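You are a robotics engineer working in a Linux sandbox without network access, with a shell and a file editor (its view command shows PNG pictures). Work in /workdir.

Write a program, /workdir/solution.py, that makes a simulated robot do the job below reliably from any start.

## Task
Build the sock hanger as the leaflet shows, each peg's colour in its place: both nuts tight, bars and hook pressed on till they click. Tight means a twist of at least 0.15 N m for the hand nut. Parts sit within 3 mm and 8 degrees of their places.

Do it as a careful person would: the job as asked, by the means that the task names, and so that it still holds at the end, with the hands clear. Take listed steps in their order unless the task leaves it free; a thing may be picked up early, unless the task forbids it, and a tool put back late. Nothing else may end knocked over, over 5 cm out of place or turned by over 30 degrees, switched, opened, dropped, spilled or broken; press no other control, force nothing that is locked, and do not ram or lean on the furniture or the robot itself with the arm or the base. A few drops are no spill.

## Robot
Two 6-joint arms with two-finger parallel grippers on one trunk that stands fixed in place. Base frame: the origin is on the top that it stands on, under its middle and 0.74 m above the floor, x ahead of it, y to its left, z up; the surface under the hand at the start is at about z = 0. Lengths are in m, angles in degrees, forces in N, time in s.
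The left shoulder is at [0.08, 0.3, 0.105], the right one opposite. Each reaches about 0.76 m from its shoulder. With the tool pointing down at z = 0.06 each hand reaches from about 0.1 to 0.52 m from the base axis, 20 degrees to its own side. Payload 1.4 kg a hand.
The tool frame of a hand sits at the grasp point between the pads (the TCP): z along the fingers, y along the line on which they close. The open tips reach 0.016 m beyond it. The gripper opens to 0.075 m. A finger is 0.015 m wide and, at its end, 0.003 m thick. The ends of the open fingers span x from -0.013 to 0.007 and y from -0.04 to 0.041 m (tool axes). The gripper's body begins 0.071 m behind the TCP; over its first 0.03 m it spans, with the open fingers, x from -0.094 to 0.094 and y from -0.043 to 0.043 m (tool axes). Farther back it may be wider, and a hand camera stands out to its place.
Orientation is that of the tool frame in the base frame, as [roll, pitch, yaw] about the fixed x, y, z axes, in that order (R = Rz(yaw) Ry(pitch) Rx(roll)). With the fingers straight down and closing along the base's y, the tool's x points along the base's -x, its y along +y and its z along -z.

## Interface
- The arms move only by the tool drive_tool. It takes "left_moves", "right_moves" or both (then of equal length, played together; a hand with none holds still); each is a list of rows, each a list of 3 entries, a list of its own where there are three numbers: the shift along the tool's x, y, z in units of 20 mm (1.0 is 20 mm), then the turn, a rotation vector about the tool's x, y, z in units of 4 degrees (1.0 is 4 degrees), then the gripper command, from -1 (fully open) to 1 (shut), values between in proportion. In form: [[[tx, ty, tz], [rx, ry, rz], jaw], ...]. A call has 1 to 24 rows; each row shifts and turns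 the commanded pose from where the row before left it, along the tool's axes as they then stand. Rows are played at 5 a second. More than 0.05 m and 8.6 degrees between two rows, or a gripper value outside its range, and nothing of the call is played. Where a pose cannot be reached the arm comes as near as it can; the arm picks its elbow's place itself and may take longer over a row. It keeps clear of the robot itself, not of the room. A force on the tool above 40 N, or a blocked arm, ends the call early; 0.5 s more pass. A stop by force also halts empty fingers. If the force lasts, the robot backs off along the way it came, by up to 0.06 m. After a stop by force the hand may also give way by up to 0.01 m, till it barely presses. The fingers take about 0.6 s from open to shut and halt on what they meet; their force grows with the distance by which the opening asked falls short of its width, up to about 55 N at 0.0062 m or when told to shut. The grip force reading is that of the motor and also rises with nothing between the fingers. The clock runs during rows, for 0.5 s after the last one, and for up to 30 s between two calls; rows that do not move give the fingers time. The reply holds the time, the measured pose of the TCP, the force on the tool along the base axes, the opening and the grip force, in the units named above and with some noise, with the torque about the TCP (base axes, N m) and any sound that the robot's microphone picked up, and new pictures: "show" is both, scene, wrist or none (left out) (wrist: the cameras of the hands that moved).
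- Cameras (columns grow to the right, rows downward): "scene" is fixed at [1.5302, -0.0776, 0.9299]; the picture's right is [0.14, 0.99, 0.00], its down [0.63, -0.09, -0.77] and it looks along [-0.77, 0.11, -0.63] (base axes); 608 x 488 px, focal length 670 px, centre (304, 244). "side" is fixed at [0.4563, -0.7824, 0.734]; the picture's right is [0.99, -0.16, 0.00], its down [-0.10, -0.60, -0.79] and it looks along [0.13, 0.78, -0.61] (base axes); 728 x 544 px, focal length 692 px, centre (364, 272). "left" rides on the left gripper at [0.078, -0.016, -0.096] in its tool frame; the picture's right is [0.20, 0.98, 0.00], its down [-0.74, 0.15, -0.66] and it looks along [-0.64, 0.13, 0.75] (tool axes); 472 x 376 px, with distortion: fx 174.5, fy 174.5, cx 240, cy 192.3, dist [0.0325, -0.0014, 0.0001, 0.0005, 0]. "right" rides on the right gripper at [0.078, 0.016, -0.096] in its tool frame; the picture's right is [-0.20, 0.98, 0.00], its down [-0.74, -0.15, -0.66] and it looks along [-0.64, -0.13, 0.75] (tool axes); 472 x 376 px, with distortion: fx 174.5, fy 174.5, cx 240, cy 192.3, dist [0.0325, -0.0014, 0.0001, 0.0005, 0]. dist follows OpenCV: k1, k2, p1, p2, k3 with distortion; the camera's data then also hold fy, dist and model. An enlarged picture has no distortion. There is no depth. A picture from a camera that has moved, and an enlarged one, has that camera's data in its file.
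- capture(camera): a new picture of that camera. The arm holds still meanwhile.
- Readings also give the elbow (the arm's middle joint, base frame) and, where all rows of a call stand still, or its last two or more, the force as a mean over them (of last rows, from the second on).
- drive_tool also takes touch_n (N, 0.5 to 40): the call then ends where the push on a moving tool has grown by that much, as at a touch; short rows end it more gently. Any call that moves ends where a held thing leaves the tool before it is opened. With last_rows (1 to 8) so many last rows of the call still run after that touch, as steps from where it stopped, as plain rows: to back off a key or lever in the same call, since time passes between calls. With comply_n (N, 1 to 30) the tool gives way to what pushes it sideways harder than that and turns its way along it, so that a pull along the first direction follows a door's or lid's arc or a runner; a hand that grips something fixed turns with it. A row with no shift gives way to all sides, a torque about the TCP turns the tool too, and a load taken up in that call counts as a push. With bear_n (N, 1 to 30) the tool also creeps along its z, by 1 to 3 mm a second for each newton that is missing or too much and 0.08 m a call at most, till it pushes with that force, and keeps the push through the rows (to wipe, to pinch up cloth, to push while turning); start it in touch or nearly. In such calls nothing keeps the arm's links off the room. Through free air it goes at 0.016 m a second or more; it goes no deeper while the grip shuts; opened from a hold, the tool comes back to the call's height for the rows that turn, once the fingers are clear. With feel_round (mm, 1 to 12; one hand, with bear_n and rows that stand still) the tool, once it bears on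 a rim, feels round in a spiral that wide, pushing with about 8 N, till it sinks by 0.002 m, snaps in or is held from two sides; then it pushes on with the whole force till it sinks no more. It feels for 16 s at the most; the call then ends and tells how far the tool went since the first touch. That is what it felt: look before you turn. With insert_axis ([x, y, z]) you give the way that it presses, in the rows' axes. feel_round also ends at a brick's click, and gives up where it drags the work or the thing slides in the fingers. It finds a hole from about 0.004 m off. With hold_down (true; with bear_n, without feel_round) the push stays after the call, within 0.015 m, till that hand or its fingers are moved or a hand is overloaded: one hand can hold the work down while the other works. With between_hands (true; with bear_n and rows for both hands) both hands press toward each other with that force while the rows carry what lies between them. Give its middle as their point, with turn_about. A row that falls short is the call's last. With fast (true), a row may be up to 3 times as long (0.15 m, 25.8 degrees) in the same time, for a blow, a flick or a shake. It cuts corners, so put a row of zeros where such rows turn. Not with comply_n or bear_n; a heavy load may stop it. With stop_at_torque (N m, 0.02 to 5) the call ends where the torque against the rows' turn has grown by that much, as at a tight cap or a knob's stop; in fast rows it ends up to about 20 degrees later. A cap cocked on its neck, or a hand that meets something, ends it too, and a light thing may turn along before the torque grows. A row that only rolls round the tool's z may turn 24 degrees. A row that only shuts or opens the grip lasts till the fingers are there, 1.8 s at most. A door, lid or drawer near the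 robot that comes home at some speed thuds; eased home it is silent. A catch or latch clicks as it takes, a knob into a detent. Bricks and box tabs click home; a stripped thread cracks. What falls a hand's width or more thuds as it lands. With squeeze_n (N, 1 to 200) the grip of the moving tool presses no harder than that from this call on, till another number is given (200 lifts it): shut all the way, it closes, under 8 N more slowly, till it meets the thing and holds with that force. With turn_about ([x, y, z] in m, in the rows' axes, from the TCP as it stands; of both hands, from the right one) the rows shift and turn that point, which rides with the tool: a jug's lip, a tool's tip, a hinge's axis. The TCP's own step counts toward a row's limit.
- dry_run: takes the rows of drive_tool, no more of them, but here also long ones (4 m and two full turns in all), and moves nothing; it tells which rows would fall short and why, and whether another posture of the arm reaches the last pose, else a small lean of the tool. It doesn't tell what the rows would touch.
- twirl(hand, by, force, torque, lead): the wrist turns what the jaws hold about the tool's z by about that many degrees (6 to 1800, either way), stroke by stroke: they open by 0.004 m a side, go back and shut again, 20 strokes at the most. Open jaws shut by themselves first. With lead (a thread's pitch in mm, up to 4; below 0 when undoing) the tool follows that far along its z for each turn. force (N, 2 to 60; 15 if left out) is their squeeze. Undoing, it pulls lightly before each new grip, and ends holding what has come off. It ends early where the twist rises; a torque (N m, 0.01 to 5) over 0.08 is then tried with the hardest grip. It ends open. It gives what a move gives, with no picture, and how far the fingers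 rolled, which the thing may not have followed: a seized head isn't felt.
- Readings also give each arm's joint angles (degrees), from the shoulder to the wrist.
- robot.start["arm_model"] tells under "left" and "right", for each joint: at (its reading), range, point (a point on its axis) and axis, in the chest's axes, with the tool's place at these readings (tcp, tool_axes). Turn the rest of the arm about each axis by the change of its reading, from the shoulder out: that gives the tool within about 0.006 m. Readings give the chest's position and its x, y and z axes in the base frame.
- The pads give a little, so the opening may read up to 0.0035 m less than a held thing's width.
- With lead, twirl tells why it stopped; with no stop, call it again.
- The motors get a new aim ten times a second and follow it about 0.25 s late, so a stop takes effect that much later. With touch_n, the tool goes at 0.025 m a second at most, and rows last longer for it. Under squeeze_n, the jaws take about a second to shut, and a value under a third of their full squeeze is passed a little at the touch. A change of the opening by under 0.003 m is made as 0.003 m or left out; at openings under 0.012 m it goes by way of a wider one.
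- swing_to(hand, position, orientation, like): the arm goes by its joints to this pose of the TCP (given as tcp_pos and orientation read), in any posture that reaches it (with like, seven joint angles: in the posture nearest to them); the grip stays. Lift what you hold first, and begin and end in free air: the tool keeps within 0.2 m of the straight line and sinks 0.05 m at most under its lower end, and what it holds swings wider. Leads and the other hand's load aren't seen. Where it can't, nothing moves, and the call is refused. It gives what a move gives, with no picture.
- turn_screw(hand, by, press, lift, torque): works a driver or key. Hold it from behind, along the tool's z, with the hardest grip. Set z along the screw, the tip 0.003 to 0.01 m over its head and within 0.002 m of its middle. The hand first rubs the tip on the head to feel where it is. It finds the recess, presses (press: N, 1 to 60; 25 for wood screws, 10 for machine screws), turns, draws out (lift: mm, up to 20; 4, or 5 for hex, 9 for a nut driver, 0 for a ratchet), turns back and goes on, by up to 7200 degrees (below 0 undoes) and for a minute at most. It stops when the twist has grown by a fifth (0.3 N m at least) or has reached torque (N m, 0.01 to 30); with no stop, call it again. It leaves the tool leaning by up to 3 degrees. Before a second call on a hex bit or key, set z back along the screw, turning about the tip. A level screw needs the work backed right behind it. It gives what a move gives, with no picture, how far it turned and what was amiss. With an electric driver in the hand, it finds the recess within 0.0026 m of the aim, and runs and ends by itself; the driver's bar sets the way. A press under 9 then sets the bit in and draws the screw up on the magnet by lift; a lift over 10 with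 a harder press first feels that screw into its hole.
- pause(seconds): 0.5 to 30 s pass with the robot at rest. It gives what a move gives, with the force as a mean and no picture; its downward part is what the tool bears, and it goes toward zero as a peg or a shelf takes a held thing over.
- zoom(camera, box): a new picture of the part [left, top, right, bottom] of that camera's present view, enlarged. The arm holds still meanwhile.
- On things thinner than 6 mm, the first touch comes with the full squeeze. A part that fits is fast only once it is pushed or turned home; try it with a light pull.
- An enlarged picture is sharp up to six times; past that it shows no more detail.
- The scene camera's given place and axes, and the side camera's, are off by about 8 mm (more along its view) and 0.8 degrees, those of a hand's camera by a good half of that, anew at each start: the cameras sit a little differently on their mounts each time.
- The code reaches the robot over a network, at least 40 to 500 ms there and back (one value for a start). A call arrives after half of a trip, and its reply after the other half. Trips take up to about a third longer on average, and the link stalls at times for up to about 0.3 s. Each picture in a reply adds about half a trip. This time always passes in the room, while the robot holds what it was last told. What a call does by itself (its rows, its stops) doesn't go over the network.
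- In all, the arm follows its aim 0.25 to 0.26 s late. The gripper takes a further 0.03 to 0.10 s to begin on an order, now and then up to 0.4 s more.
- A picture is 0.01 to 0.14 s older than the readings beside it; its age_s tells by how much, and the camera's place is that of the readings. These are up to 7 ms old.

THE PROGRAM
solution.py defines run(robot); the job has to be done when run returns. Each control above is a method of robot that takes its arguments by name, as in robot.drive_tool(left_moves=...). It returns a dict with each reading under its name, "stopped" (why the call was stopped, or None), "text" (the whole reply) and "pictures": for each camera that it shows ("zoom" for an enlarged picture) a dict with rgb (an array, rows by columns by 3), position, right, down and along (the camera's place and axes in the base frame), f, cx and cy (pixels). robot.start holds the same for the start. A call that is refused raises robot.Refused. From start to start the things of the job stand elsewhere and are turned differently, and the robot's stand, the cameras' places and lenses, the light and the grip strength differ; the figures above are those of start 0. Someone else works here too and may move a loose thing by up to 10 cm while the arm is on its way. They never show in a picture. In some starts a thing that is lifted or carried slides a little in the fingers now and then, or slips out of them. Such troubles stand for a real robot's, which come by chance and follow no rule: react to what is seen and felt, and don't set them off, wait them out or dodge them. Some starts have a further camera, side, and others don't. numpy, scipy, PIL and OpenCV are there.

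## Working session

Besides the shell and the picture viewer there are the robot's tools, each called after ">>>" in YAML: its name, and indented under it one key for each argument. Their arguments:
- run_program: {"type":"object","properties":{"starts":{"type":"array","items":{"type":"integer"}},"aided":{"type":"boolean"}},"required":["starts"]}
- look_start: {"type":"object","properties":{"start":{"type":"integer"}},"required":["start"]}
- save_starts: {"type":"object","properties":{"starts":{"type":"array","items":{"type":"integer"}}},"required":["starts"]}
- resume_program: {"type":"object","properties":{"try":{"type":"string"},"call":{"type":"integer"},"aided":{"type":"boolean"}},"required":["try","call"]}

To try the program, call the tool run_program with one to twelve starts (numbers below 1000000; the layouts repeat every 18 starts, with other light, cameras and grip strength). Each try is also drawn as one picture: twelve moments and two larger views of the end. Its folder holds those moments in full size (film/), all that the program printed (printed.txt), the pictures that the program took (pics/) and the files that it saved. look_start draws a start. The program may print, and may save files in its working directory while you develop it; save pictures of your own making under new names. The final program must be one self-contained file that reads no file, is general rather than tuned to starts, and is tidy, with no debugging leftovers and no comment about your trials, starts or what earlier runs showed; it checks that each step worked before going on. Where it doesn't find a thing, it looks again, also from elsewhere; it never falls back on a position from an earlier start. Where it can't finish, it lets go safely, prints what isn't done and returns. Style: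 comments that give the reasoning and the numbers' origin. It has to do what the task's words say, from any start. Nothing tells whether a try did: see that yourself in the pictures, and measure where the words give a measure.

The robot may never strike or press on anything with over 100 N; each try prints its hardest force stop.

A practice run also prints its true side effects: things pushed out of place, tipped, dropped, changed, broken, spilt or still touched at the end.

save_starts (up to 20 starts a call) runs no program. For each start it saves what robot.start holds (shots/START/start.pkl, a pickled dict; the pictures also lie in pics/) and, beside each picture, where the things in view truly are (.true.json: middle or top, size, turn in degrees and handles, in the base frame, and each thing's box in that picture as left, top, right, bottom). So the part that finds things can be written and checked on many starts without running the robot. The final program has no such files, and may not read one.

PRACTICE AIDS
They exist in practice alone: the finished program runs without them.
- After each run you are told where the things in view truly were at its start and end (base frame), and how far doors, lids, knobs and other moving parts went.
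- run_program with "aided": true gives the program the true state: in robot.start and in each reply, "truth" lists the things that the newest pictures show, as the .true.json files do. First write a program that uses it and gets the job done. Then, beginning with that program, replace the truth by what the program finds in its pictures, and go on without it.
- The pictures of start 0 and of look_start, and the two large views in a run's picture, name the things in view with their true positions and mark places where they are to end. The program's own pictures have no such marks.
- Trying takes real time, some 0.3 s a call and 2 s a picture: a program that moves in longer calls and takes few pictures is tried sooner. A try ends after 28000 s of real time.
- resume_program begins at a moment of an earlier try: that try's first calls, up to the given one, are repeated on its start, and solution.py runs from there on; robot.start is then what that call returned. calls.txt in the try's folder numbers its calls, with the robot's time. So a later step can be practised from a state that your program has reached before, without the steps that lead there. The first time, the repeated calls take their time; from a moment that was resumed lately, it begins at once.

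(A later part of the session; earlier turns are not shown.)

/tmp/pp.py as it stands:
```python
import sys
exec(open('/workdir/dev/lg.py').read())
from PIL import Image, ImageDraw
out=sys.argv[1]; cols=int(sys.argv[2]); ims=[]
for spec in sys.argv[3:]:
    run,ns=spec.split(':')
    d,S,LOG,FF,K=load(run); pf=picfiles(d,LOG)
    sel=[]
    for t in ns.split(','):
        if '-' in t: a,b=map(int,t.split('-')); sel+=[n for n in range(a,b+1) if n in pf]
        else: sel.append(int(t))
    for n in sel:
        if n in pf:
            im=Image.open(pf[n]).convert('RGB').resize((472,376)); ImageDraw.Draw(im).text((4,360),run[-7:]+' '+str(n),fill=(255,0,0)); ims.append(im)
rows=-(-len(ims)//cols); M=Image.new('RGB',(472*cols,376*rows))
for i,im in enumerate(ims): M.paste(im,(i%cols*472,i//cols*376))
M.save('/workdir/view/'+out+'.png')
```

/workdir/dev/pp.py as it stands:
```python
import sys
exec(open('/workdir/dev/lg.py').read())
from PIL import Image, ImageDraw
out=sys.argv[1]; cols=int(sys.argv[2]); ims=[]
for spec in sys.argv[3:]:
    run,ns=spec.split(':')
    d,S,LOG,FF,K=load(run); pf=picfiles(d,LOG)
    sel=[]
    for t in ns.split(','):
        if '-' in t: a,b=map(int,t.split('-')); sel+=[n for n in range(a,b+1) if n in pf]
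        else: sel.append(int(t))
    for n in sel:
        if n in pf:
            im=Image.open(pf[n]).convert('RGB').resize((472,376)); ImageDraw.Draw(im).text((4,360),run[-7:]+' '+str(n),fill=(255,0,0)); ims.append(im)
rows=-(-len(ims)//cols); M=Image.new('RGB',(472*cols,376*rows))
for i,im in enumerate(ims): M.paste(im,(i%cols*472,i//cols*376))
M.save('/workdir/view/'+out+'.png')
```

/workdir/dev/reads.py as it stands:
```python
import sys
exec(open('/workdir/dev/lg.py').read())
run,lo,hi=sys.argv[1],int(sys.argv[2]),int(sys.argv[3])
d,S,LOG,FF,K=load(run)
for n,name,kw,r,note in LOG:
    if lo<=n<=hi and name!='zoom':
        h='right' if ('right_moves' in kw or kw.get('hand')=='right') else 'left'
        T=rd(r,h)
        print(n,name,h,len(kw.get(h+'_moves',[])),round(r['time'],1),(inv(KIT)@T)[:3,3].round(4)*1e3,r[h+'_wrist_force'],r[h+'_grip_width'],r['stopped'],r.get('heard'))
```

```bash
cd /workdir && head -c 29000 src/80_handling.py
```

```text
# ---------------------------------------------------------------- taking and placing

def opening_for(width):
    return max(width + 14 * MM, 0.02)


class Hold:
    """A way to hold a part, in the part's frame: the tool's pose once the jaws are shut (T), while they are
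    open (reach) and, unless it comes from above, before it goes in (hover); and the part's width there."""

    def __init__(self, T, width, cost=0.0, reach=None, hover=None):
        self.T, self.width, self.cost, self.hover = T, width, cost, hover
        self.reach, self.opening = T if reach is None else reach, opening_for(width)


def fingertip(point, heading, tilt):
    """The tool's pose that has the fingers' lowest corner at this point (mm)."""
    return pose(pointing(heading * DEG, tilt * DEG), point * MM) @ shift(-6 * MM, 0, -TIP * MM)


def grasp(point, heading, tilt):
    """Steep fingers cover more of a part when their corner lies back a little, flat ones when it lies ahead."""
    return fingertip(point + rot_z(heading * DEG)[:, 0] * 0.2 * (tilt - 45), heading, tilt)


def places(x, y, z, turns=(0, 180)):
    return [pose(rot_z(turn * DEG), np.array([x, y, z]) * MM) for turn in turns]


def holds(point, width, headings, cost=0.0, askew=(0,), tilts=range(11, 72, 3)):
    """Holds at a point of a part. Coming a little askew adds to the reach; the jaws then turn the part."""
    return [Hold(grasp(point, h, t), width * MM, cost + 0.03 * abs(t - 35) + 0.15 * abs(a), grasp(point, h + a, t))
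            for h in headings for a in askew for t in tilts]


def leaflet_holds():
    """Holds on the board's top edge, with the fingers slanting along it. The hand's camera then hangs only
    3 mm behind the board, so the hand comes rolled away from it and straightens as it goes down."""
    out = []
    for tilt, x in itertools.product(range(38, 76, 3), range(-40, 71, 10)):
        T = pose(pointing(0, tilt * DEG), np.array([x, -BOARD / 2, LEAFLET_SLOPE - 12]) * MM)
        hover = shift(z=0.055) @ T @ pose(rot_y(-10 * DEG) @ rot_z(-25 * DEG))
        cost = 0.02 * abs(x) + 0.02 * abs(tilt - 56) + 0.2 * max(0, x - 40)  # held far off its middle, it may swing
        out.append(Hold(LEAFLET_BOARD @ T, BOARD * MM, cost, hover=LEAFLET_BOARD @ hover))
        out[-1].opening = 0.045
    return out


def bar_holds():
    """Beside the hub, so that the fingers stay clear of the spine, or by an eye where the arm is too short
    for that. With flat fingers on an eye, the hand's camera looks along the bar and can't see the hub."""
    out = []
    for side, (y, width, askew) in itertools.product((-1, 1), ((26, 12.9, 6), (37, 12.9, 6), (48, 12.9, 6), (85, 19.7, 18))):
        for tilts, cost in ((range(11, 51, 3), y / 60), (range(53, 72, 3), y / 60 + 1.5 * (y > BAR_EYE))):
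            out += holds(np.array([0, side * y, 2]), width, [-side * 90], cost, range(-askew, askew + 1, 3), tilts)
    return out


def peg_holds():
    """The flatter the fingers, the more a pull on them bends the wrist. That can wedge a peg in its slot
    if it tips the peg across its width, where it has least play."""
    point, askew = np.array([0, 0, 2]), (0, -5, 5)
    narrow = holds(point, 13.7, (-90, 90), askew=askew)
    for hold in narrow:
        hold.cost += 0.6 * max(0.0, 121 - lean_of(hold.T) / DEG)
    return narrow + holds(point, 23.6, (0, 180), askew=askew, tilts=range(11, 81, 3))


def round_holds(floor, width, headings=range(0, 360, 10)):
    return holds(np.array([0, 0, floor]), width, headings)


HOLDS = {'bar': bar_holds(), 'post': round_holds(22, 15), 'nut': round_holds(8, 22), 'leaflet': leaflet_holds(),
         'hook': round_holds(4, 22, [h + turn for h in (0, 180) for turn in range(-30, 31, 10)]),
         **dict.fromkeys(COLOURS, peg_holds())}
PRESS_HOLDS = {'bar': [Hold(grasp(np.array([0, 0, 5]), heading, tilt), 17 * MM, 0.12 * abs(tilt))
                       for heading in (-90, 90) for tilt in range(-12, 66, 3)], 'hook': HOLDS['hook']}

# Where a fallen part can be pinched: a point (mm), the line along which the jaws close, and the width there.
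ALL_ROUND = turns(2, np.arange(0, 180, 10) * DEG)[:, :, 0]
PINCHES = {'nut': [((0, 0, 15), line, 22) for line in ALL_ROUND] + [((0, 0, 11), UP, NUT_HEIGHT)],
           'post': [((0, 0, 30), line, 15) for line in ALL_ROUND],
           'hook': [((0, 0, 12), line, 22) for line in ALL_ROUND],
           'bar': [((0, y, 7), line, width) for y in (-85, -48, -26, 26, 48, 85)
                   for line, width in (((1, 0, 0), 19.7 if abs(y) > BAR_EYE else 12.9), (UP, BEAM))],
           **dict.fromkeys(COLOURS, [((0, 0, z), line, width) for z, thick, wide in ((10, 13.7, 23.6), (-13, 10.3, 17.3), (-42, 10.3, 13))
                                     for line, width in (((1, 0, 0), thick), ((0, 1, 0), wide))])}


def fallen_holds(part, askew=(0,), tilts=range(-42, 67, 3)):
    """Holds from above on a part that lies anyhow, with the fingertips 2 mm off the ground."""
    up, out = part.world()[2, :3], []
    for (point, line, width), side in itertools.product(PINCHES[part.name], (-1, 1)):
        point, line = np.array(point) * MM, side * np.array(line)
        top, slant = unit(up - (up @ line) * line), abs(up @ line)
        tips = cube((0, 0, TIP * MM), (6 * MM, opening_for(width * MM) / 2, 0))
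        for tilt in tilts if slant < 0.4 else ():
            T = pose(np.c_[np.cross(line, top), line, top] @ pointing(0, tilt * DEG), point) @ shift(z=(6 - TIP) * MM)
            T[:3, 3] += top * max(0.0, part.shape.lowest(up) + 2 * MM - (apply(T, tips) @ up).min())
            out += [Hold(T, width * MM, 6 * slant + 0.02 * abs(tilt - 15) + 0.15 * abs(turn) + 30 * np.linalg.norm(point - part.shape.middle),
                         pose(rot_exp(top * turn * DEG), point) @ shift(*-point) @ T) for turn in askew]
    return out


NUT_OPENING = 0.034
APPROACH = 15 * MM
PROUD = {'bar': 7, 'nut': 10, 'hook': 9}  # mm; how far above its place a part may sit before it is driven home
FAIR_COST = dict.fromkeys(COLOURS, 12)  # a dearer way is compared with ways that change the grip


class Push:
    """An arm that pushes what it grips straight down, at a point, and turns it back if it sits askew."""

    SINKING = 8 * MM  # the foam tray mostly gives way by this much at about 3 N, and then is firm

    def __init__(self, arm, point, askew):
        self.arm, self.start, self.point = arm, shift(*point), apply(inv(arm.hand.T), point)
        self.tool, self.force, self.snapped = pose(rot_z(-askew)) @ inv(self.start) @ arm.hand.T, 0.0, False
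        self.most = arm.strength(arm.q, self.point)

    def sunk(self):
        return self.start[2, 3] - apply(self.arm.hand.T, self.point)[2]

    def to(self, force, rock=(0, 0, 0)):
        arm = self.arm
        sinking = np.clip(self.sunk(), 0, 2 * self.SINKING) if self.force > 3 < force else min(force / 4, 1) * self.SINKING
        self.force = min(force, self.most)
        arm.bear(self.force * UP, self.point)
        reply = arm.nudge(shift(z=-sinking) @ self.start @ pose(rot_exp(rock)) @ self.tool, free=False)
        self.snapped |= 'snap' in reply.get('heard', '')
        say('  push', arm.side, round(self.force, 1), (apply(arm.hand.T, self.point) - self.start[:3, 3]) @ KIT[:3, :3] * 1e3, rot_log((arm.hand.T @ inv(self.tool))[:3, :3]) @ KIT[:3, :3] / DEG, arm.force, (arm.aim - arm.q) / DEG if arm.aim is not None else None)
        if reply['stopped']:
            self.most = max(15, 0.93 * self.force)

    def home(self, fast):
        """The least twist on a push fit makes it bind, so the hand rocks round as the force grows."""
        for step in range(28):
            if not self.snapped and not fast:
                self.to(min(7 + 3 * step, 11 + step), rot_z(2.4 * step)[:, 0] * 2 * DEG)
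        while self.force > 4:
            self.to(max(4, self.force - 8))


class Station:
    """A pose of a part on a base frame, where it can be taken or left. It goes in straight down,
    first meets the base `entry` above that pose, and is let go `drop` above it."""

    def __init__(self, base, goal, entry=0.0, drop=0.0, cost=0.0, part=None):
        self.base, self.goal, self.entry, self.drop, self.cost, self.part = base, goal, entry, drop, cost, part
        self.rise = entry - drop + APPROACH

    def world(self):
        return self.base.world() @ shift(z=self.drop) @ self.goal


def slid(load, shift_mm, turn_deg):
    """Covariance of a load's pose in the hand: it can slide and turn along the pads, but hardly across them."""
    rot = load.T[:3, :3].T
    rates = np.block([[rot, rot @ np.cross(np.eye(3), load.T[:3, 3]).T], [np.zeros((3, 3)), rot]])
    return rates @ spread((shift_mm, 0.5, shift_mm), (1, turn_deg, 1)) @ rates.T


def upright(part):
    return lean_of(part.world()) < 35 * DEG


def station_of(part):
    """A peg hangs deep in its slot, and whatever is up on the spine may sit on a stud."""
    deep = PEG_LENGTH - 7 if part.name in COLOURS and upright(part) else 15 * (part.world()[2, 3] > 0.08 or part.name == 'leaflet')
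    return Station(part.parent, part.T, deep * MM, part=part)


class Handling(Finder):
    def __init__(self, robot):
        super().__init__(robot)
        self.ends, self.fast = {}, set()  # where each part belongs, and which ones have been driven home
        self.leaflet_home = None  # where the leaflet belongs, while it is away

    # --- planning

    def strain(self, arm, tools):
        """A cost for working at the first of some poses and passing the others, in batches. It grows near
        a joint's stop, and as the elbow straightens: under some 27 degrees the arm scatters and quivers."""
        joints = arm.joints(tools)
        margins = np.maximum(arm.kin.margin(joints), 1e-9)
        margin = np.minimum(margins[..., 0], margins.min(-1) + 4 * DEG)
        cost = (6 * DEG / margin) ** 2 + (38 * DEG / crook(joints).min(-1)) ** 4
        possible = margins > 1e-9
        for point in arm.extremes:
            possible &= tools[..., 2, :3] @ point + tools[..., 2, 3] > 0
        return np.where(possible.all(-1), cost, np.inf)

    def room_for(self, part, T):
        """The gap between a part, if it were at T, and the other loose things."""
        return min(thing.shape.gap(apply(inv(thing.world()) @ T, SKINS[part.name])).min()
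                   for thing in self.things if thing not in (part, self.tray))

    def full_strain(self, arm, station, hold, moved=()):
        """The same for one hold at one station, with a cost for coming near things."""
        T = station.world()
        tool = T @ (hold.reach if station.part else hold.T)
        tools = np.array([tool, arm.hover(tool) if hold.hover is None else T @ hold.hover, shift(z=station.rise) @ tool])
        cost = self.strain(arm, tools)
        if cost == math.inf or (station.part and station.part.shape.gap(apply(hold.T, arm.skin(hold.width + 4 * MM))).min() < MM):
            return math.inf
        if station.part and not np.allclose(hold.reach, hold.T) and self.room_for(station.part, tool @ inv(hold.T)) < 8 * MM:
            return math.inf  # as the jaws turn the part, it would sweep a neighbour away
        ignore = ([station.part] if station.part else list(moved)) + self.other(arm).bodies()
        gaps = self.gaps(arm, arm.joints(tools), hold.opening, ignore, reach=0.015).min(0)
        if gaps.min() <= 0 or self.gaps(arm, arm.joints(tools[:1]), hold.width, ignore, reach=MM).min() <= 0:
            return math.inf
        # The hand's body and camera, far from the TCP, stray more than the fingers do.
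        return cost + max(4 * MM / gaps.min(), 7 * MM / gaps[:len(arm.palm_skin)].min()) ** 2

    def plan(self, parts, ends, holds, relays=(), arms=None):
        """The cheapest way to bring one of the parts to one of the ends, with up to two changes of grip at
        the relays. Returns its cost and its first leg: arm, start, hold and end. Gaps take long to work out,
        so this is done only along the way that looks best so far."""
        stations = [station_of(part) for part in parts] + ends + list(relays)
        kinds = np.repeat([0, 1, 2], [len(parts), len(ends), len(relays)])
        grips = list(itertools.product(arms or self.arms, holds))
        Ts = np.array([station.world() for station in stations])[:, None]
        tools = np.where(kinds[:, None, None, None], Ts @ [hold.T for hold in holds], Ts @ [hold.reach for hold in holds])
        cost = np.hstack([self.strain(arm, tools[:, :, None]) + 0.1 for arm in arms or self.arms]).astype(np.float32)
        # A peg that is held by its legs goes into nothing.
        cost[np.ix_([s.entry > 0 and not s.part for s in stations], [hold.T[2, 3] < 0 for _, hold in grips])] = np.inf
        of_station, of_grip = (np.array(costs, np.float32) for costs in ([s.cost for s in stations], [h.cost for _, h in grips]))
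        sure = set()
        while len(sure) < 4000:
            to_go, legs = np.where(kinds == 1, of_station, np.inf), []
            for _ in range(3 if len(relays) else 1):
                leaving = cost + to_go[:, None]
                taking = cost + (leaving.min(0) + of_grip)
                legs.append((taking.min(1), taking.argmin(1), leaving.argmin(0)))
                to_go = np.where(kinds == 2, legs[-1][0] + of_station, np.inf)
            total, last, at = min((leg[0][i], count, i) for count, leg in enumerate(legs) for i in range(len(parts)))
            if total == math.inf:
                break
            way = []
            for _, grip, end in legs[last::-1]:
                way += [(at, grip[at]), (end[grip[at]], grip[at])]
                at = way[-1][0]
            if sure.issuperset(way):
                arm, hold = grips[way[0][1]]
                say('plan', parts[0].name, round(total, 1), len(sure), [(grips[g][0].side, (pose_step(self.tray.T, stations[i].world())[:3] * 1e3).round().tolist(), tilt(inv(KIT) @ stations[i].world() @ grips[g][1].T)[:2], round(crook(grips[g][0].joints(shift(z=stations[i].rise) @ stations[i].world() @ (grips[g][1].reach if stations[i].part else grips[g][1].T))) / DEG)) for i, g in way])
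                return total, arm, stations[way[0][0]], hold, stations[way[1][0]]
            for i, grip in set(way) - sure:
                cost[i, grip] = self.full_strain(grips[grip][0], stations[i], grips[grip][1], parts * (len(parts) == 1))
            sure.update(way)
        return (math.inf,)

    def spots(self, name, rot, cost=2.5, lift=0.0):
        """Places, free and open from above, for a part with these axes, turned every way: on the mat and,
        a little dearer, on the bare table where the leaflet stood."""
        rest, ways = pose(rot, (lift - SHAPES[name].lowest(rot[2])) * UP), range(0, 360, 30)
        Ts = np.array([T @ rest for x in range(-340, 341, 40) for y in range(-100, 101, 40) for T in places(x, y, MAT_TOP, ways)])
        outline = (SKINS[name] @ Ts[:, :3, :3].transpose(0, 2, 1) + Ts[:, None, :3, 3]) * (1, 1, 0)
        points = np.hstack([outline + 0.028 * UP, outline + 0.08 * UP])
        gap = np.min([thing.shape.gap(apply(inv(thing.world()) @ self.tray.T, points)).min(1)
                      for thing in self.things if thing.parent not in (arm.hand for arm in self.arms)], 0)
        out = [Station(self.tray, T, cost=cost) for T in Ts[(gap > 0.015) & np.all(np.abs(outline[..., :2]) < (0.365, 0.122), (1, 2))]]
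        if self.leaflet_home is not None:
            out += [Station(self.tray, inv(self.tray.T) @ self.leaflet_home @ T @ rest, cost=cost + 3)
                    for x in range(-150, 151, 60) for y in (-70, -130) for T in places(x, y, 0, ways)]
        return out

    def relays(self, name):
        """Free places where a part can be left upright for another grip: a rack's slot, or anywhere on the mat."""
        if name not in COLOURS:
            return self.spots(name, np.eye(3))
        taken = [thing.T[:3, 3] for thing in self.things if thing.parent is self.tray and upright(thing)]
        return [Station(self.tray, seat @ turn, PEG_LENGTH * MM, 4 * MM, 6) for seat in SEATS[name] for turn in places(0, 0, 0)
                if np.linalg.norm(taken - seat[:3, 3], axis=1).min() > 0.02]

    def righting(self, part, ends):
        """A way to stand a fallen part up, perhaps after laying it where that is easier. Failing that, it is
        let go so far turned up that it topples onto its next face; or it is first fetched into the open."""
        T, holds = inv(self.tray.T) @ part.world(), fallen_holds(part)
        if not holds:
            return (math.inf,)
        lean = lean_of(T)
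        axis = unit(np.cross(T[:3, 2 if 10 * DEG < lean < 150 * DEG else 0], UP))  # a bar is to roll about its length
        ends = ends + self.relays(part.name)
        for angle, lift, cost in ((70, 13, 30), (60, 6, 40)):  # the more it is turned, the lower the hand's body hangs
            ends += self.spots(part.name, rot_exp(axis * min(angle * DEG, lean)) @ T[:3, :3], cost, lift * MM)
        lying = T[:3, :3] if abs(lean - 90 * DEG) < 12 * DEG else rot_exp(axis * (lean - 90 * DEG)) @ T[:3, :3]
        way = self.plan([part], ends, holds, self.spots(part.name, lying, 6, 2 * MM))
        if way[0] > 80:
            holds = fallen_holds(part, range(-36, 37, 12), range(-42, 67, 6))
            way = min(way, self.plan([part], self.spots(part.name, T[:3, :3], 70, 2 * MM)[::-7], holds), key=lambda way: way[0])
        return way

    def way(self, parts, ends):
        """The next leg for one of the parts (arm, start, hold and end), or nothing if there is none."""
        standing, way = [part for part in parts if upright(part)], (math.inf,)
        if standing:
            name = standing[0].name
            way = self.plan(standing, ends, HOLDS[name])
            if way[0] > FAIR_COST.get(name, 8):
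                way = self.plan(standing, ends, HOLDS[name], self.relays(name))
        for part in parts:
            if len(way) == 1 and not (part in standing and station_of(part).entry):
                way = self.righting(part, ends)
        return way[1:]

    def easiest(self, arm, stations):
        """The station at which the load, as it now is in the hand, can be left with least strain."""
        hold = Hold(inv(arm.load.T), arm.width)
        rough = self.strain(arm, np.reshape([station.world() @ hold.T for station in stations], (-1, 1, 4, 4)))
        rough = np.argsort(rough + [station.cost for station in stations])[:100]
        merit, station = best_of([(-math.inf, None)] + [(-self.full_strain(arm, stations[i], hold) - stations[i].cost, stations[i]) for i in rough])
        if station is None:
            raise Trouble(f'there is no place to leave the {arm.load.name}')
        return station

    # --- taking

    def attach(self, arm, part, hold):
        """The pads centre the part and square it up; along their faces it stays as it lay."""
        miss = pose_step(part.world() @ hold.reach, arm.hand.T) * (1, 0, 1, 0, 1, 0)
        part.T, part.parent, arm.load, arm.held = inv(step_pose(hold.T, miss)), arm.hand, part, arm.width

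    def detach(self, arm, parent):
        part, arm.load = arm.load, None
        part.T, part.parent = inv(parent.world()) @ part.world(), parent
        arm.bear()

    def carrying(self, arm, T):
        """The tool's pose that has the load at T."""
        return T @ inv(arm.load.T)

    def grip(self, arm, part, hold, hard=True):
        self.travel(arm, arm.hover(part.world() @ hold.reach), hold.opening)
        region = cube((part.world() @ hold.T)[:3, 3], 0.06)
        if part.parent is self.tray:
            free, part.cov = [part], spread((2, 2, 0.5), (0.3, 0.3, 1.5)) if lean_of(part.T) < 0.5 * DEG else spread(2, 3)
        else:  # a bar that is not yet pressed home can turn by some 3 degrees on its tenon
            free, part.cov, self.spine.cov = [part, self.spine], spread((0.3, 0.3, 0.8), (1, 1, 2)), spine_doubt()
        if not self.keep(self.look(arm, region, free, part), part):
            raise Trouble(f'the {part.name} is not where it was')
        T = part.world() @ hold.reach
        arm.slide(arm.raised(T, 5 * MM))
        self.keep(self.look(arm, region, attempts=2))
        arm.settle(T)
        say('  grip', (arm.hand.T - T)[:3, 3] @ KIT[:3, :3] * 1e3)
        arm.set_jaws(0, 7)  # slowly at first, or a long part that the jaws turn is flung round
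        if hard:
            arm.set_jaws(0, 200)
        if not -4.2 * MM < arm.width - hold.width < 3 * MM:  # the pads give by up to 3.5 mm
            raise Trouble(f'the jaws did not close on the {part.name}')

    def take(self, arm, start, hold):
        """A peg can wedge in its slot and take the tray along. So it is drawn out in a grip so light that it
        can turn between the pads, and by stages; if the hand stays behind, it is let down again."""
        part, stages = start.part, (0.018, 0.036) if start.entry > 0.03 else ()
        self.grip(arm, part, hold, hard=not stages)
        self.attach(arm, part, hold)
        T = arm.hand.T
        for height in stages:
            arm.slide(shift(z=height) @ T)
            say('  lift', height, (arm.hand.T - T)[:3, 3] @ KIT[:3, :3] * 1e3, pose_step(T, arm.hand.T)[3:] / DEG, arm.force)
            if np.linalg.norm(pose_step(T, arm.hand.T)[3:]) > 4 * DEG:
                arm.slide(T, 0.3, free=False)
                self.detach(arm, start.base)
                raise Trouble(f'the {part.name} sticks in its slot')
        arm.slide(shift(z=start.rise) @ T if start.entry else arm.raised(T, start.rise))
        if stages:
            arm.set_jaws(0, 200)

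    # --- placing

    def watch(self, arm, base, point, doubt=1.0, cameras=1, pressed=False):
        """Finds the load in the hand, and the hand against what is to take it."""
        part, holders = arm.load, base.chain()[:-2]
        base.cov = spread(0.2, (0.1, 0.1, 0.25))
        self.spine.cov = spine_doubt(part) + pressed * spread((0, 0, 1.4), (1, 0.25, 0))
        self.tray.cov = spread((0.2, 0.2, 1.4), 0.05)
        for part.cov, attempts in ((spread(doubt, doubt), 1), (slid(part, 5, 9) + spread(1, 1), 2 if pressed else 4)):
            fit = self.look(arm, cube(point, 0.045), [part] + (holders or [self.tray] * pressed), part, cameras, pressed, attempts)
            if fit.agrees() and fit.shows(part, 0.6):
                return fit
            fit.undo()
        raise Trouble(f'the {part.name} is not seen in the hand')

    def eased(self, arm, T):
        """The tool's pose that has the load at T. A peg's tip has so much play that the peg may lean
        about it, if that eases the arm."""
        if arm.load.name not in COLOURS:
            return self.carrying(arm, T)
        tip, axis = shift(z=-PEG_LENGTH * MM), arm.load.T[1, :3]
        leans = np.array([0, -1, 1, -2, 2, -3, 3, -4, 4, -5, 5, -6, 6])
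        tools = np.array([self.carrying(arm, T @ tip @ pose(rot_exp(axis * lean * DEG)) @ inv(tip)) for lean in leans])
        return tools[np.argmin(self.strain(arm, tools[:, None]) + (leans / (1.5 + abs(axis[0]))) ** 2)]

    def enter(self, arm, end):
        """Lowers the load a little way into its place. Each move scatters by about as much as the
        parts have play, so it may take some tries. The arm is so soft that a miss does no harm,
        and a look shows by how much it missed."""
        part, base, aside, mark = arm.load, end.base, np.zeros(2), np.zeros(2)
        tip = -PEG_LENGTH * MM * UP * (part.name in COLOURS)
        mouth = apply(base.world() @ end.goal, 0.5 * end.entry * UP)
        shallow = end.entry - end.drop < 0.01
        deep = 6 * MM if shallow else 3.5 * MM  # a part that is let go less far in can tip off

        def over(height):
            """The load keeps the lean that it needs at 7 mm and above."""
            T = self.eased(arm, base.world() @ shift(*aside + mark, end.entry + max(height, 7 * MM)) @ end.goal)
            return shift(*base.world()[:3, 2] * min(height - 7 * MM, 0)) @ T

        def stands():
            return apply(inv(base.world()) @ part.world(), tip) - apply(end.goal, tip) - end.entry * UP

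        def peck(cameras):
            """Where the load is seen to get. The joints trail by about as much as it is to go in, so the aim is
            lowered till the hand has come down, and again if the load is seen to stick near the mouth."""
            for depth in (7, 10, 12, 15) if shallow else (7, 11, 15):
                arm.nudge(over(-depth * MM), free=False)
                if stands()[2] < -3.5 * MM or depth == 15:
                    say('  read', stands() * 1e3)
                    fit = self.watch(arm, base, mouth, cameras=cameras, pressed=True)
                    seen = stands()
                    say('  peck', depth, 'seen', seen * 1e3, pose_step(base.world() @ end.goal, part.world())[3:] / DEG, 'base', pose_step(fit.priors[-1], fit.free[-1].T) * MMD)
                    fit.undo()
                    if not -deep < seen[2] < -0.7 * MM:
                        break
            return seen

        self.travel(arm, over(APPROACH))
        self.keep(self.watch(arm, base, mouth, 2.5))
        if end.entry == 0:
            return arm.slide(over(-MM), 0.3, free=False)
        for attempt in range(18):
            # A view can be off by 2 mm, so later tries use all cameras, and their mark spirals outward.
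            cameras, mark = 1 + (attempt > 0), 0.65 * MM * math.sqrt(max(attempt - 2, 0)) * rot_z(2.4 * attempt)[:2, 0]
            arm.nudge(over(7 * MM))
            if attempt % 4 == 1 or attempt == 0 or part.name in COLOURS:
                self.keep(self.watch(arm, base, mouth, cameras=cameras))
            say('  over', stands() * 1e3, 'aside', aside * 1e3, 'roll', round(rot_log(self.spine.T[:3, :3])[0] / DEG, 1), 'crook', round(crook(arm.q) / DEG))
            seen = peck(cameras)
            if seen[2] < 0.5 * MM - deep:
                break
            aside -= np.clip(seen[:2] - mark, -3 * MM, 3 * MM) * max(0.6 - 0.1 * attempt, 0.3)
        else:
            raise Trouble(f'the {part.name} did not go in')
        if not shallow:
            T = self.carrying(arm, end.world())
            arm.slide(T if arm.kin.margin(arm.joints(T)) > 0 else self.eased(arm, end.world()), 0.3, free=False)
        say('  down', pose_step(base.world() @ end.goal, part.world()) * MMD, arm.force)

    def leave(self, arm, end):
        part = arm.load
        self.enter(arm, end)
        self.detach(arm, end.base)
        part.T = end.goal.copy()
        self.back_off(arm, opening_for(arm.held + 2 * MM))
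        self.check(arm, part)

    def back_off(self, arm, opening):
        """Opens and rises; drawing back too, unless the hand's camera would then catch on something."""
        arm.bear()
        arm.set_jaws(max(opening, arm.width))
        ways = [arm.hover(arm.hand.T, back * MM) for back in (8, 3, -2, -7)]
        gaps = [self.gaps(arm, arm.line(arm.hand.T, T)[1:], arm.width, reach=6 * MM).min() for T in ways]
        with contextlib.suppress(Trouble):
            arm.slide(ways[np.argmax(np.array(gaps) - 0.3 * MM * np.arange(len(ways)))])

    def check(self, arm, part):
        """Looks whether a part that was just let go sits about where it is thought to."""
        loose = [self.spine] if self.spine in part.chain() else []
        part.cov = spread((1, 1, 4), 1.5) if loose else standing(1.5, 2) if lean_of(part.T) < DEG else spread(2, 4)
        self.spine.cov = spine_doubt(part)
        fit = self.look(arm, cube(apply(part.world(), part.shape.middle), 0.06), [part] + loose, part)
        say(part.name, pose_step(fit.priors[-1 - len(loose)], part.T) * MMD, 'spine', pose_step(shift(z=.088), self.spine.T) * MMD)
        if not self.keep(fit, part):
            raise Trouble(f'the {part.name} is not where it was left')

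    def sits(self, part, end):
        """Whether a part is at an end: nuts and push fits stay up on their mates till they are driven home."""
        miss = pose_step(end.base.world() @ end.goal, part.world())
        if part.name == 'nut':
            miss[3:] = lean_of(inv(end.base.world()) @ part.world()), 0, 0
        slack = 3 * MM if end.entry else 8 * MM
        return np.hypot(*miss[:2]) < slack and -4 * MM < miss[2] < PROUD.get(part.name, 3) * MM and np.linalg.norm(miss[3:]) < 8 * DEG

    # --- mishaps

    def put_down(self, arm):
        """Lowers whatever the hand holds till it touches, and lets go."""
        if arm.load is not None:
            T = arm.load.world()
            with contextlib.suppress(Trouble):
                arm.slide(shift(z=-T[2, 3] - arm.load.shape.lowest(T[2, :3])) @ arm.hand.T, 0.3, free=False, touch_n=6)
        if arm.load is not None:
            self.detach(arm, ROOM)
        self.back_off(arm, opening_for(arm.held + 0.01))

    def unload(self, arm, start=None):
        """Draws the load clear of things and leaves it where it can be taken anew, if need be just as it
        hangs or as it lay at the start. Returns whether it was then se
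```

```bash
cd /workdir && tail -c +29001 src/80_handling.py; cat dev/tv.sh; . dev/tv.sh; grep -n "checkpoint" runs/045_start3/trace.txt | tail -3
```

```text
en there."""
        part = arm.load
        back = [Station(start.base, start.goal)] if start and start.entry == 0 else []
        try:
            for _ in range(5):
                if self.gaps(arm, arm.joints()[None], arm.width, load=part).min() < 6 * MM:
                    arm.slide(arm.raised(arm.hand.T, 0.015), 0.3)
            self.leave(arm, self.easiest(arm, [station for station in back if lean_of(station.goal) < DEG] + self.relays(part.name)))
            return True
        except Trouble as trouble:
            print(trouble)
            say('TROUBLE2', trouble)
        with contextlib.suppress(Trouble):
            if arm.load is not None:
                rots = [(inv(self.tray.T) @ thing.world())[:3, :3] for thing in [part] + back]
                spot = self.easiest(arm, back + [spot for rot in rots for spot in self.spots(part.name, rot)])
                self.travel(arm, self.carrying(arm, shift(z=APPROACH) @ spot.world()))
        self.put_down(arm)
        return False

    def relocate(self, part):
        """Finds a part anew; it may be in its place, or part of the way in."""
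        seats = [(end.base, shift(z=height * MM) @ end.goal) for end in self.ends[part] for height in range(PROUD.get(part.name, 1))]
        self.refind(part, seats + [(part.parent, part.T)])

    def bring(self, parts, ends):
        """Brings one of the parts to one of the ends, whatever goes wrong on the way, and returns it."""
        begun = []
        for _ in range(24):
            for part, end in itertools.product(parts, ends):
                if self.sits(part, end):
                    part.T, part.parent, self.ends[part] = inv(end.base.world()) @ part.world(), end.base, ends
                    return part
            way = self.way(begun, ends) or self.way([part for part in parts if part not in begun], ends)
            if not way:
                raise Trouble(f'neither arm can take the {parts[0].name} to its place')
            arm, start, hold, end = way
            part = start.part
            begun, self.ends[part] = [part], ends
            try:
                self.rest(self.other(arm))
                self.take(arm, start, hold)
                self.leave(arm, end)
                if hold not in HOLDS[part.name] or (end in ends and not self.sits(part, end)):
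                    self.relocate(part)  # it may have toppled either way
            except Trouble as trouble:
                print(trouble)
                say('TROUBLE', trouble)
                hold.cost += 2  # so that the same mishap isn't met again and again
                if arm.load is None:
                    self.back_off(arm, hold.opening)
                    self.relocate(part)
                elif not self.unload(arm, start):
                    self.relocate(part)
        raise Trouble(f'the {parts[0].name} did not get to its place')

    def restore(self, part):
        """Makes sure that a part which was brought to its place is still there."""
        self.relocate(part)
        self.bring([part], self.ends[part])

    # --- pressing

    def press_hold(self, arm, part, urge):
        """A hold in which the arm is at ease and, the more so the greater the urge, strong."""
        def merit(hold):
            strain = self.full_strain(arm, Station(part.parent, part.T, -APPROACH, part=part), hold)
            if strain == math.inf:
                return -strain
            return urge * arm.strength(arm.joints(part.world() @ hold.T), inv(hold.T)[:3, 3]) - strain - hold.cost

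        best, hold = best_of([(merit(hold), hold) for hold in PRESS_HOLDS[part.name]])
        if best == -math.inf:
            raise Trouble(f'the {arm.side} arm can\'t get at the {part.name} to press it')
        say('press', arm.side, part.name, tilt(hold.T)[:2], round(best, 1), arm.strength(arm.joints(part.world() @ hold.T), inv(hold.T)[:3, 3]), round(crook(arm.joints(part.world() @ hold.T)) / DEG))
        return hold

    def press(self, team, urge):
        """Each arm of a team pushes its part home till it snaps; meanwhile the other one bears down
        a little as a counterweight."""
        pushes, holds = {}, {arm: self.press_hold(arm, part, urge) for arm, part in team.items()}
        for arm in self.arms:
            if arm not in team:
                self.rest(arm)
        try:
            for arm, part in team.items():
                self.grip(arm, part, holds[arm])
                pushes[part] = Push(arm, apply(part.world(), 0.005 * UP), wrap(yaw_of(part.T), math.pi))
            for force in (1.5, 4):
                for push in pushes.values():
                    push.to(force)
            for part, push in pushes.items():
                push.home(part in self.fast)
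            for force in (1.5, 0):
                for push in pushes.values():
                    push.to(force)
        finally:
            self.fast |= {part for part, push in pushes.items() if push.snapped}
            for arm in team:
                arm.bear()
                arm.set_jaws(holds[arm].opening)
            for arm in team:
                self.back_off(arm, holds[arm].opening)

    # --- turning

    def stroke(self, arm, nut, stud):
        """The longest clockwise stroke round a nut, as tool poses about the foot of its stud.
        The wrist can't stand upright this far out, so the slanting hand has to swing round the stud."""
        headings = math.degrees(math.atan2(*(stud - arm.kin.base)[1::-1])) + np.arange(90, -91, -3)
        best = []
        for tilt in range(45, 66, 4):
            tools = np.array([grasp(np.array([0, 0, PLATE + 11]), heading, tilt) for heading in headings])
            joints = arm.joints(shift(*stud) @ tools)
            free = (arm.kin.margin(joints) > 5 * DEG) & (crook(joints) > 42 * DEG)  # a straighter arm scatters in height
            if free.any():
                free[free] = self.gaps(arm, joints[free], NUT_OPENING, [nut] + self.other(arm).bodies(), reach=0.012).min(1) > 4 * MM
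            for run in np.split(np.arange(len(tools)), np.nonzero(np.diff(free))[0] + 1):
                if free[run[0]] and len(run) > len(best) + 1:
                    best = tools[run]
        return best

    def turn(self, arm, tools, squeeze, pace, **options):
        """One stroke: grips, turns, opens and swings back. Returns how far it turned, and whether the twist stopped it."""
        arm.settle(tools[0], 2 * MM, 4)
        arm.set_jaws(0, squeeze)
        if abs(arm.width - 0.0205) > 2.5 * MM:
            arm.set_jaws(NUT_OPENING)
            raise Trouble('the jaws did not close on the nut')
        start = arm.hand.T
        arm.bear(1.2 * UP)  # else the scatter in height could lift the light hanger off its cradle
        reply = arm.follow(arm.joints(tools @ inv(tools[0]) @ start), pace, free=False, **options)
        turned = -yaw_of(arm.hand.T @ inv(start))
        say('  turn', squeeze, round(turned / DEG), arm.width, arm.torque, reply['stopped'], [k for k in reply if k.startswith('stop')])
        arm.bear()
        arm.set_jaws(NUT_OPENING)
        arm.follow(arm.joints(tools[:max(2, round(turned / (3 * DEG)) + 1)][::-1]), 1.25)
        return turned, 'the torque grew' in str(reply['stopped'])
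tv () 
{ 
    awk -v a="$2" -v b="$3" '{n=substr($1,2)+0} n>=a&&n<=b' runs/$1/trace.txt | grep -v "  read\|  push\|\] cpu\| locate \|  turn" | awk '{k=$1; if($3=="fit"){if($0~/BAD/&&n[k]++<1)print} else print}' | cut -c1-${4:-190}
}
686:[988 1341s] checkpoint red
707:[993 1345s] checkpoint over
984:    if n not in skip: t=time.process_time(); f(); checkpoint(c,n); say('cpu',round(time.process_time()-t))
```

```bash
cd /workdir && . dev/tv.sh; tv 045_start3 993 1045 230 | head -70; echo ------; tv 045_start3 20 75 200 | grep -i "leaflet\|plan\|fit" | head -20
```

```text
[993 1345s] strays []
[993 1345s] checkpoint over
[993 1345s] plan leaflet 2.3 72 [('left', [-763.0, 182.0, -0.0], (74, 62), 99), ('left', [-61.0, -161.0, 0.0], (74, 6), 47)]
[997 1350s] fit 309 0.80/802 BAD[0.91, 0.83, 0.0] left:0.0,0.0 cam:1.5,0.0 cam:1.2,0.0 leaflet:0.8,0.9(0.78/406) cpu0.2
[1001 1353s] fit 310 0.61/765 BAD[0.73, 0.58, 0.08] x5 left:1.5,0.3 cam:0.7,0.0 cam:0.3,0.0 leaflet:8.2,9.4(0.42/369) cpu0.6
[1001 1353s] leaflet [-758.27  189.15    0.     -0.     -0.     51.94]
[1003 1353s] leaflet [-759.22  195.09    0.     -0.     -0.     44.21]
[1003 1353s] TROUBLE the leaflet is not where it was
[1007 1357s] fit 312 0.28/145 BAD[0.45, 0.1] leaflet:64.0,0.8(0.28/145) cpu0.0
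[1007 1357s] leaflet 0.55
[1007 1357s] plan leaflet 2.3 72 [('left', [-763.0, 182.0, -0.0], (74, 62), 99), ('left', [-61.0, -161.0, 0.0], (74, 6), 47)]
[1008 1364s] EXTRA {'heard': 'thud'}
[1011 1364s] fit 392 0.43/815 BAD[0.48, 0.4, 0.32] left:0.7,0.2 cam:0.2,0.0 cam:0.2,0.0 leaflet:4.7,1.7(0.08/418) cpu0.1
[1015 1367s] fit 393 0.43/820 BAD[0.47, 0.4, 0.29] x5 left:0.9,0.2 cam:0.2,0.0 cam:0.1,0.0 leaflet:5.8,2.5(0.08/423) cpu0.5
[1015 1367s] leaflet [-758.27  189.15    0.      0.      0.     51.94]
[1017 1367s] fit 394 0.45/767 BAD[0.49, 0.41] cam:0.2,0.0 cam:0.3,0.0 leaflet:3.8,0.4(0.07/370) cpu0.1
[1020 1371s] fit 395 0.44/767 BAD[0.48, 0.41] x5 cam:0.3,0.0 cam:0.2,0.0 leaflet:4.7,0.1(0.06/370) cpu0.5
[1020 1371s] leaflet [-758.27  189.15    0.      0.      0.     51.94]
[1020 1371s] TROUBLE the leaflet is not where it was
[1024 1374s] fit 396 0.06/160 BAD[0.03, 0.09] leaflet:38.2,4.4(0.06/160) cpu0.0
[1024 1374s] leaflet 0.55
[1024 1374s] plan leaflet 2.3 72 [('left', [-763.0, 182.0, -0.0], (74, 62), 99), ('left', [-61.0, -161.0, 0.0], (74, 6), 47)]
[1028 1381s] fit 476 0.43/799 BAD[0.47, 0.41, 0.29] left:1.5,0.3 cam:0.3,0.0 cam:0.1,0.0 leaflet:15.4,0.3(0.07/402) cpu0.1
[1032 1384s] fit 477 0.45/799 BAD[0.48, 0.4, 0.61] x5 left:1.8,0.4 cam:0.1,0.0 cam:0.3,0.0 leaflet:12.2,1.7(0.08/402) cpu0.5
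[1032 1384s] leaflet [-758.27  189.15    0.      0.      0.     51.94]
[1034 1384s] fit 478 0.44/758 BAD[0.48, 0.41] cam:0.2,0.0 cam:0.2,0.0 leaflet:10.0,2.0(0.05/361) cpu0.1
[1037 1388s] fit 479 0.45/767 BAD[0.49, 0.41] x5 cam:0.3,0.0 cam:0.1,0.0 leaflet:6.7,0.2(0.06/370) cpu0.5
[1037 1388s] leaflet [-758.27  189.15    0.      0.      0.     51.94]
[1037 1388s] TROUBLE the leaflet is not where it was
[1041 1392s] fit 480 0.06/159 BAD[0.06, 0.07] leaflet:43.4,5.5(0.06/159) cpu0.0
[1041 1392s] leaflet 0.553030303030303
[1041 1392s] Traceback (most recent call last):
------
[30 34s] fit 58 0.69/169 BAD[0.0, 0.89, 0.0, 0.68, 0.25, 0.12] bar:4.0,0.6(0.69/169) cpu0.0
[31 34s] plan leaflet 1.2 54 [('left', [-63.0, -166.0, -0.0], (66, 11), 50), ('left', [-744.0, 183.0, -0.0], (66, 71), 89)]
[35 60s] leaflet [ -63.64 -169.16    0.      0.      0.     -4.15]
[41 68s] leaflet [ -57.6  -164.35   35.87    0.61   -0.49   -3.57]
[46 82s] leaflet [-720.8   198.97   66.4     0.34   -3.24   55.5 ]
[54 91s] fit 131 0.86/973 BAD[0.92, 0.88, 0.21] left:7.6,0.6 cam:2.2,0.1 cam:1.9,0.0 leaflet:15.9,2.9(0.80/424) cpu0.2
[58 94s] fit 132 0.87/975 BAD[0.93, 0.89, 0.2] x5 left:5.9,0.4 cam:1.0,0.0 cam:3.1,0.0 leaflet:16.5,4.1(0.81/428) cpu0.8
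[58 94s] leaflet [-742.3   184.88    0.      0.      0.     56.  ]
[60 94s] leaflet [-758.27  189.15    0.     -0.     -0.     51.94]
[60 94s] plan nut 0.9 182 [('left', [-31.0, 100.0, 8.0], (41, 6), 62), ('left', [0.0, -100.0, 8.0], (41, 0), 69)]
```

View /workdir/runs/045_start3/film.png

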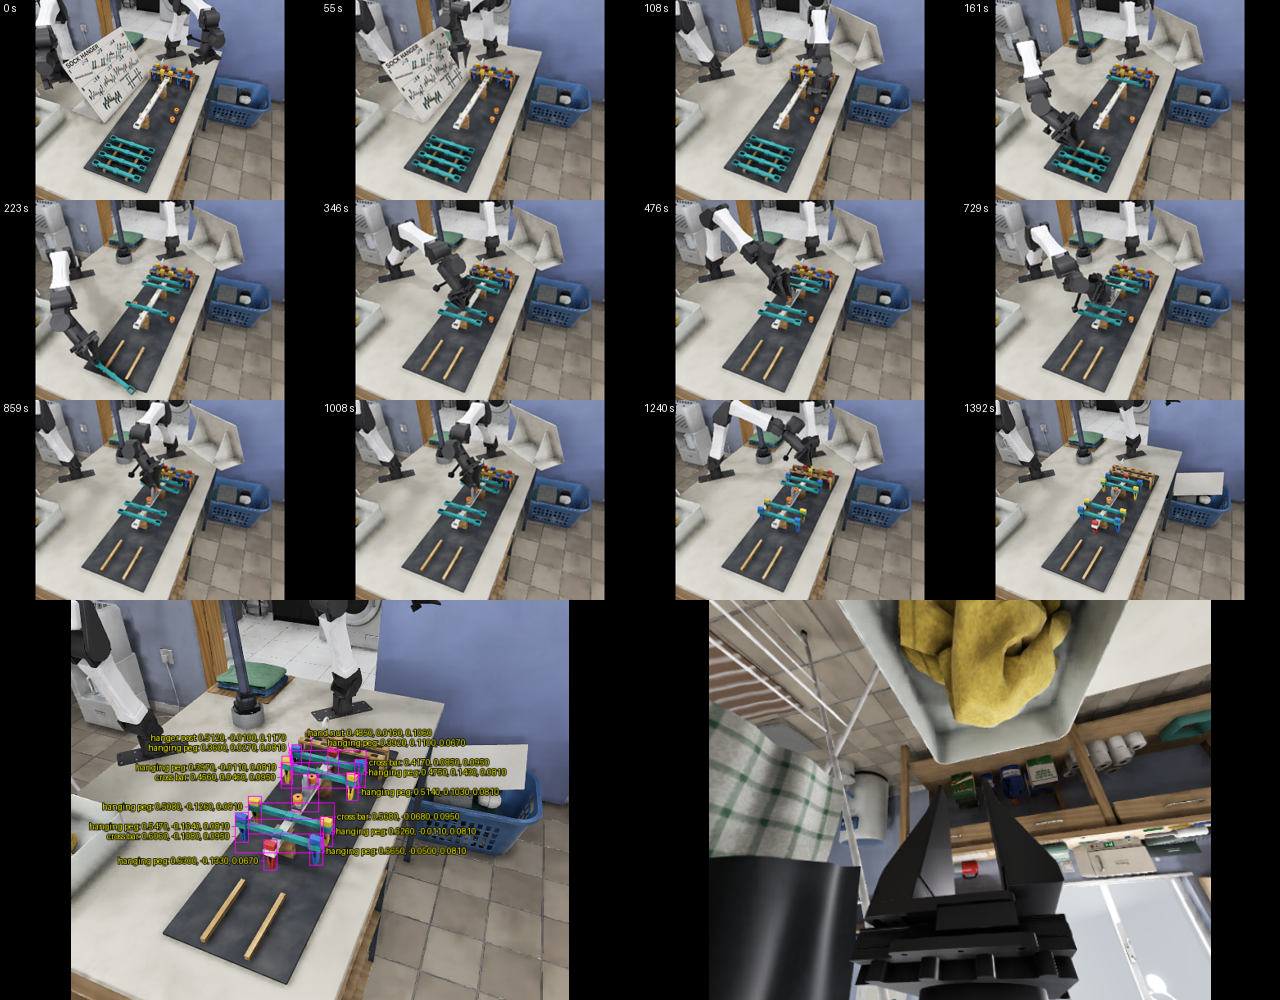

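```bash
cd /workdir && python3 dev/pp.py m69 4 045_start3:50-60 045_start3:994-1011; python3 dev/reads.py 045_start3 993 1009 | cut -c1-220; python3 dev/reads.py 045_start3 36 53 | cut -c1-220
```

```text
994 drive_tool left 14 1349.8 [-583.   123.4  298.7] [2.4, -0.9, -2.8] 0.0451 None None
998 pause left 0 1352.7 [-610.2  144.   313.1] [7.0, 2.3, -2.8] 0.0451 None None
1004 drive_tool left 1 1355.3 [-610.7  144.2  313.4] [7.2, 2.1, -2.8] 0.0451 None None
1005 drive_tool left 7 1357.4 [-613.   138.5  352.5] [6.3, 2.0, -3.2] 0.0451 None None
1008 drive_tool left 12 1364.0 [-609.3  146.3  308.7] [4.0, 3.4, -0.8] 0.0451 None thud
36 drive_tool left 10 63.8 [ -68.7 -292.4  248.4] [-1.4, 7.4, -4.2] 0.0449 None None
37 swing_to left 0 64.6 [ -69.8 -291.1  247.8] [0.6, -7.5, 3.2] 0.0449 None None
38 drive_tool left 1 65.9 [ -70.1 -290.3  248.7] [0.1, -1.5, 0.3] 0.0026 None None
39 drive_tool left 6 67.8 [ -70.1 -290.4  279.2] [-0.3, 5.0, -7.2] 0.0026 None None
42 drive_tool left 24 75.9 [-272.9   72.1  422.7] [-0.8, -2.1, -2.5] 0.0026 None None
43 drive_tool left 24 81.4 [-602.3  106.1  309. ] [-1.4, -0.7, -0.1] 0.0026 None None
44 drive_tool left 1 82.2 [-603.9  110.6  305.6] [-2.0, 0.4, -0.7] 0.0026 None None
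47 drive_tool left 7 84.9 [-613.3  103.4  259.8] [1.1, -0.9, -3.5] 0.0026 None None
48 drive_tool left 6 86.8 [-611.4  104.5  244.6] [-2.7, -1.8, 5.1] 0.0026 None None
49 swing_to left 0 87.7 [-611.4  104.4  245.1] [1.9, 0.7, 0.3] 0.0026 None None
50 drive_tool left 1 88.8 [-611.5  105.1  244.1] [-0.4, -0.6, -0.9] 0.0454 None None
51 drive_tool left 9 91.2 [-620.9  110.1  308.5] [8.5, 2.8, -4.3] 0.0454 None None
```

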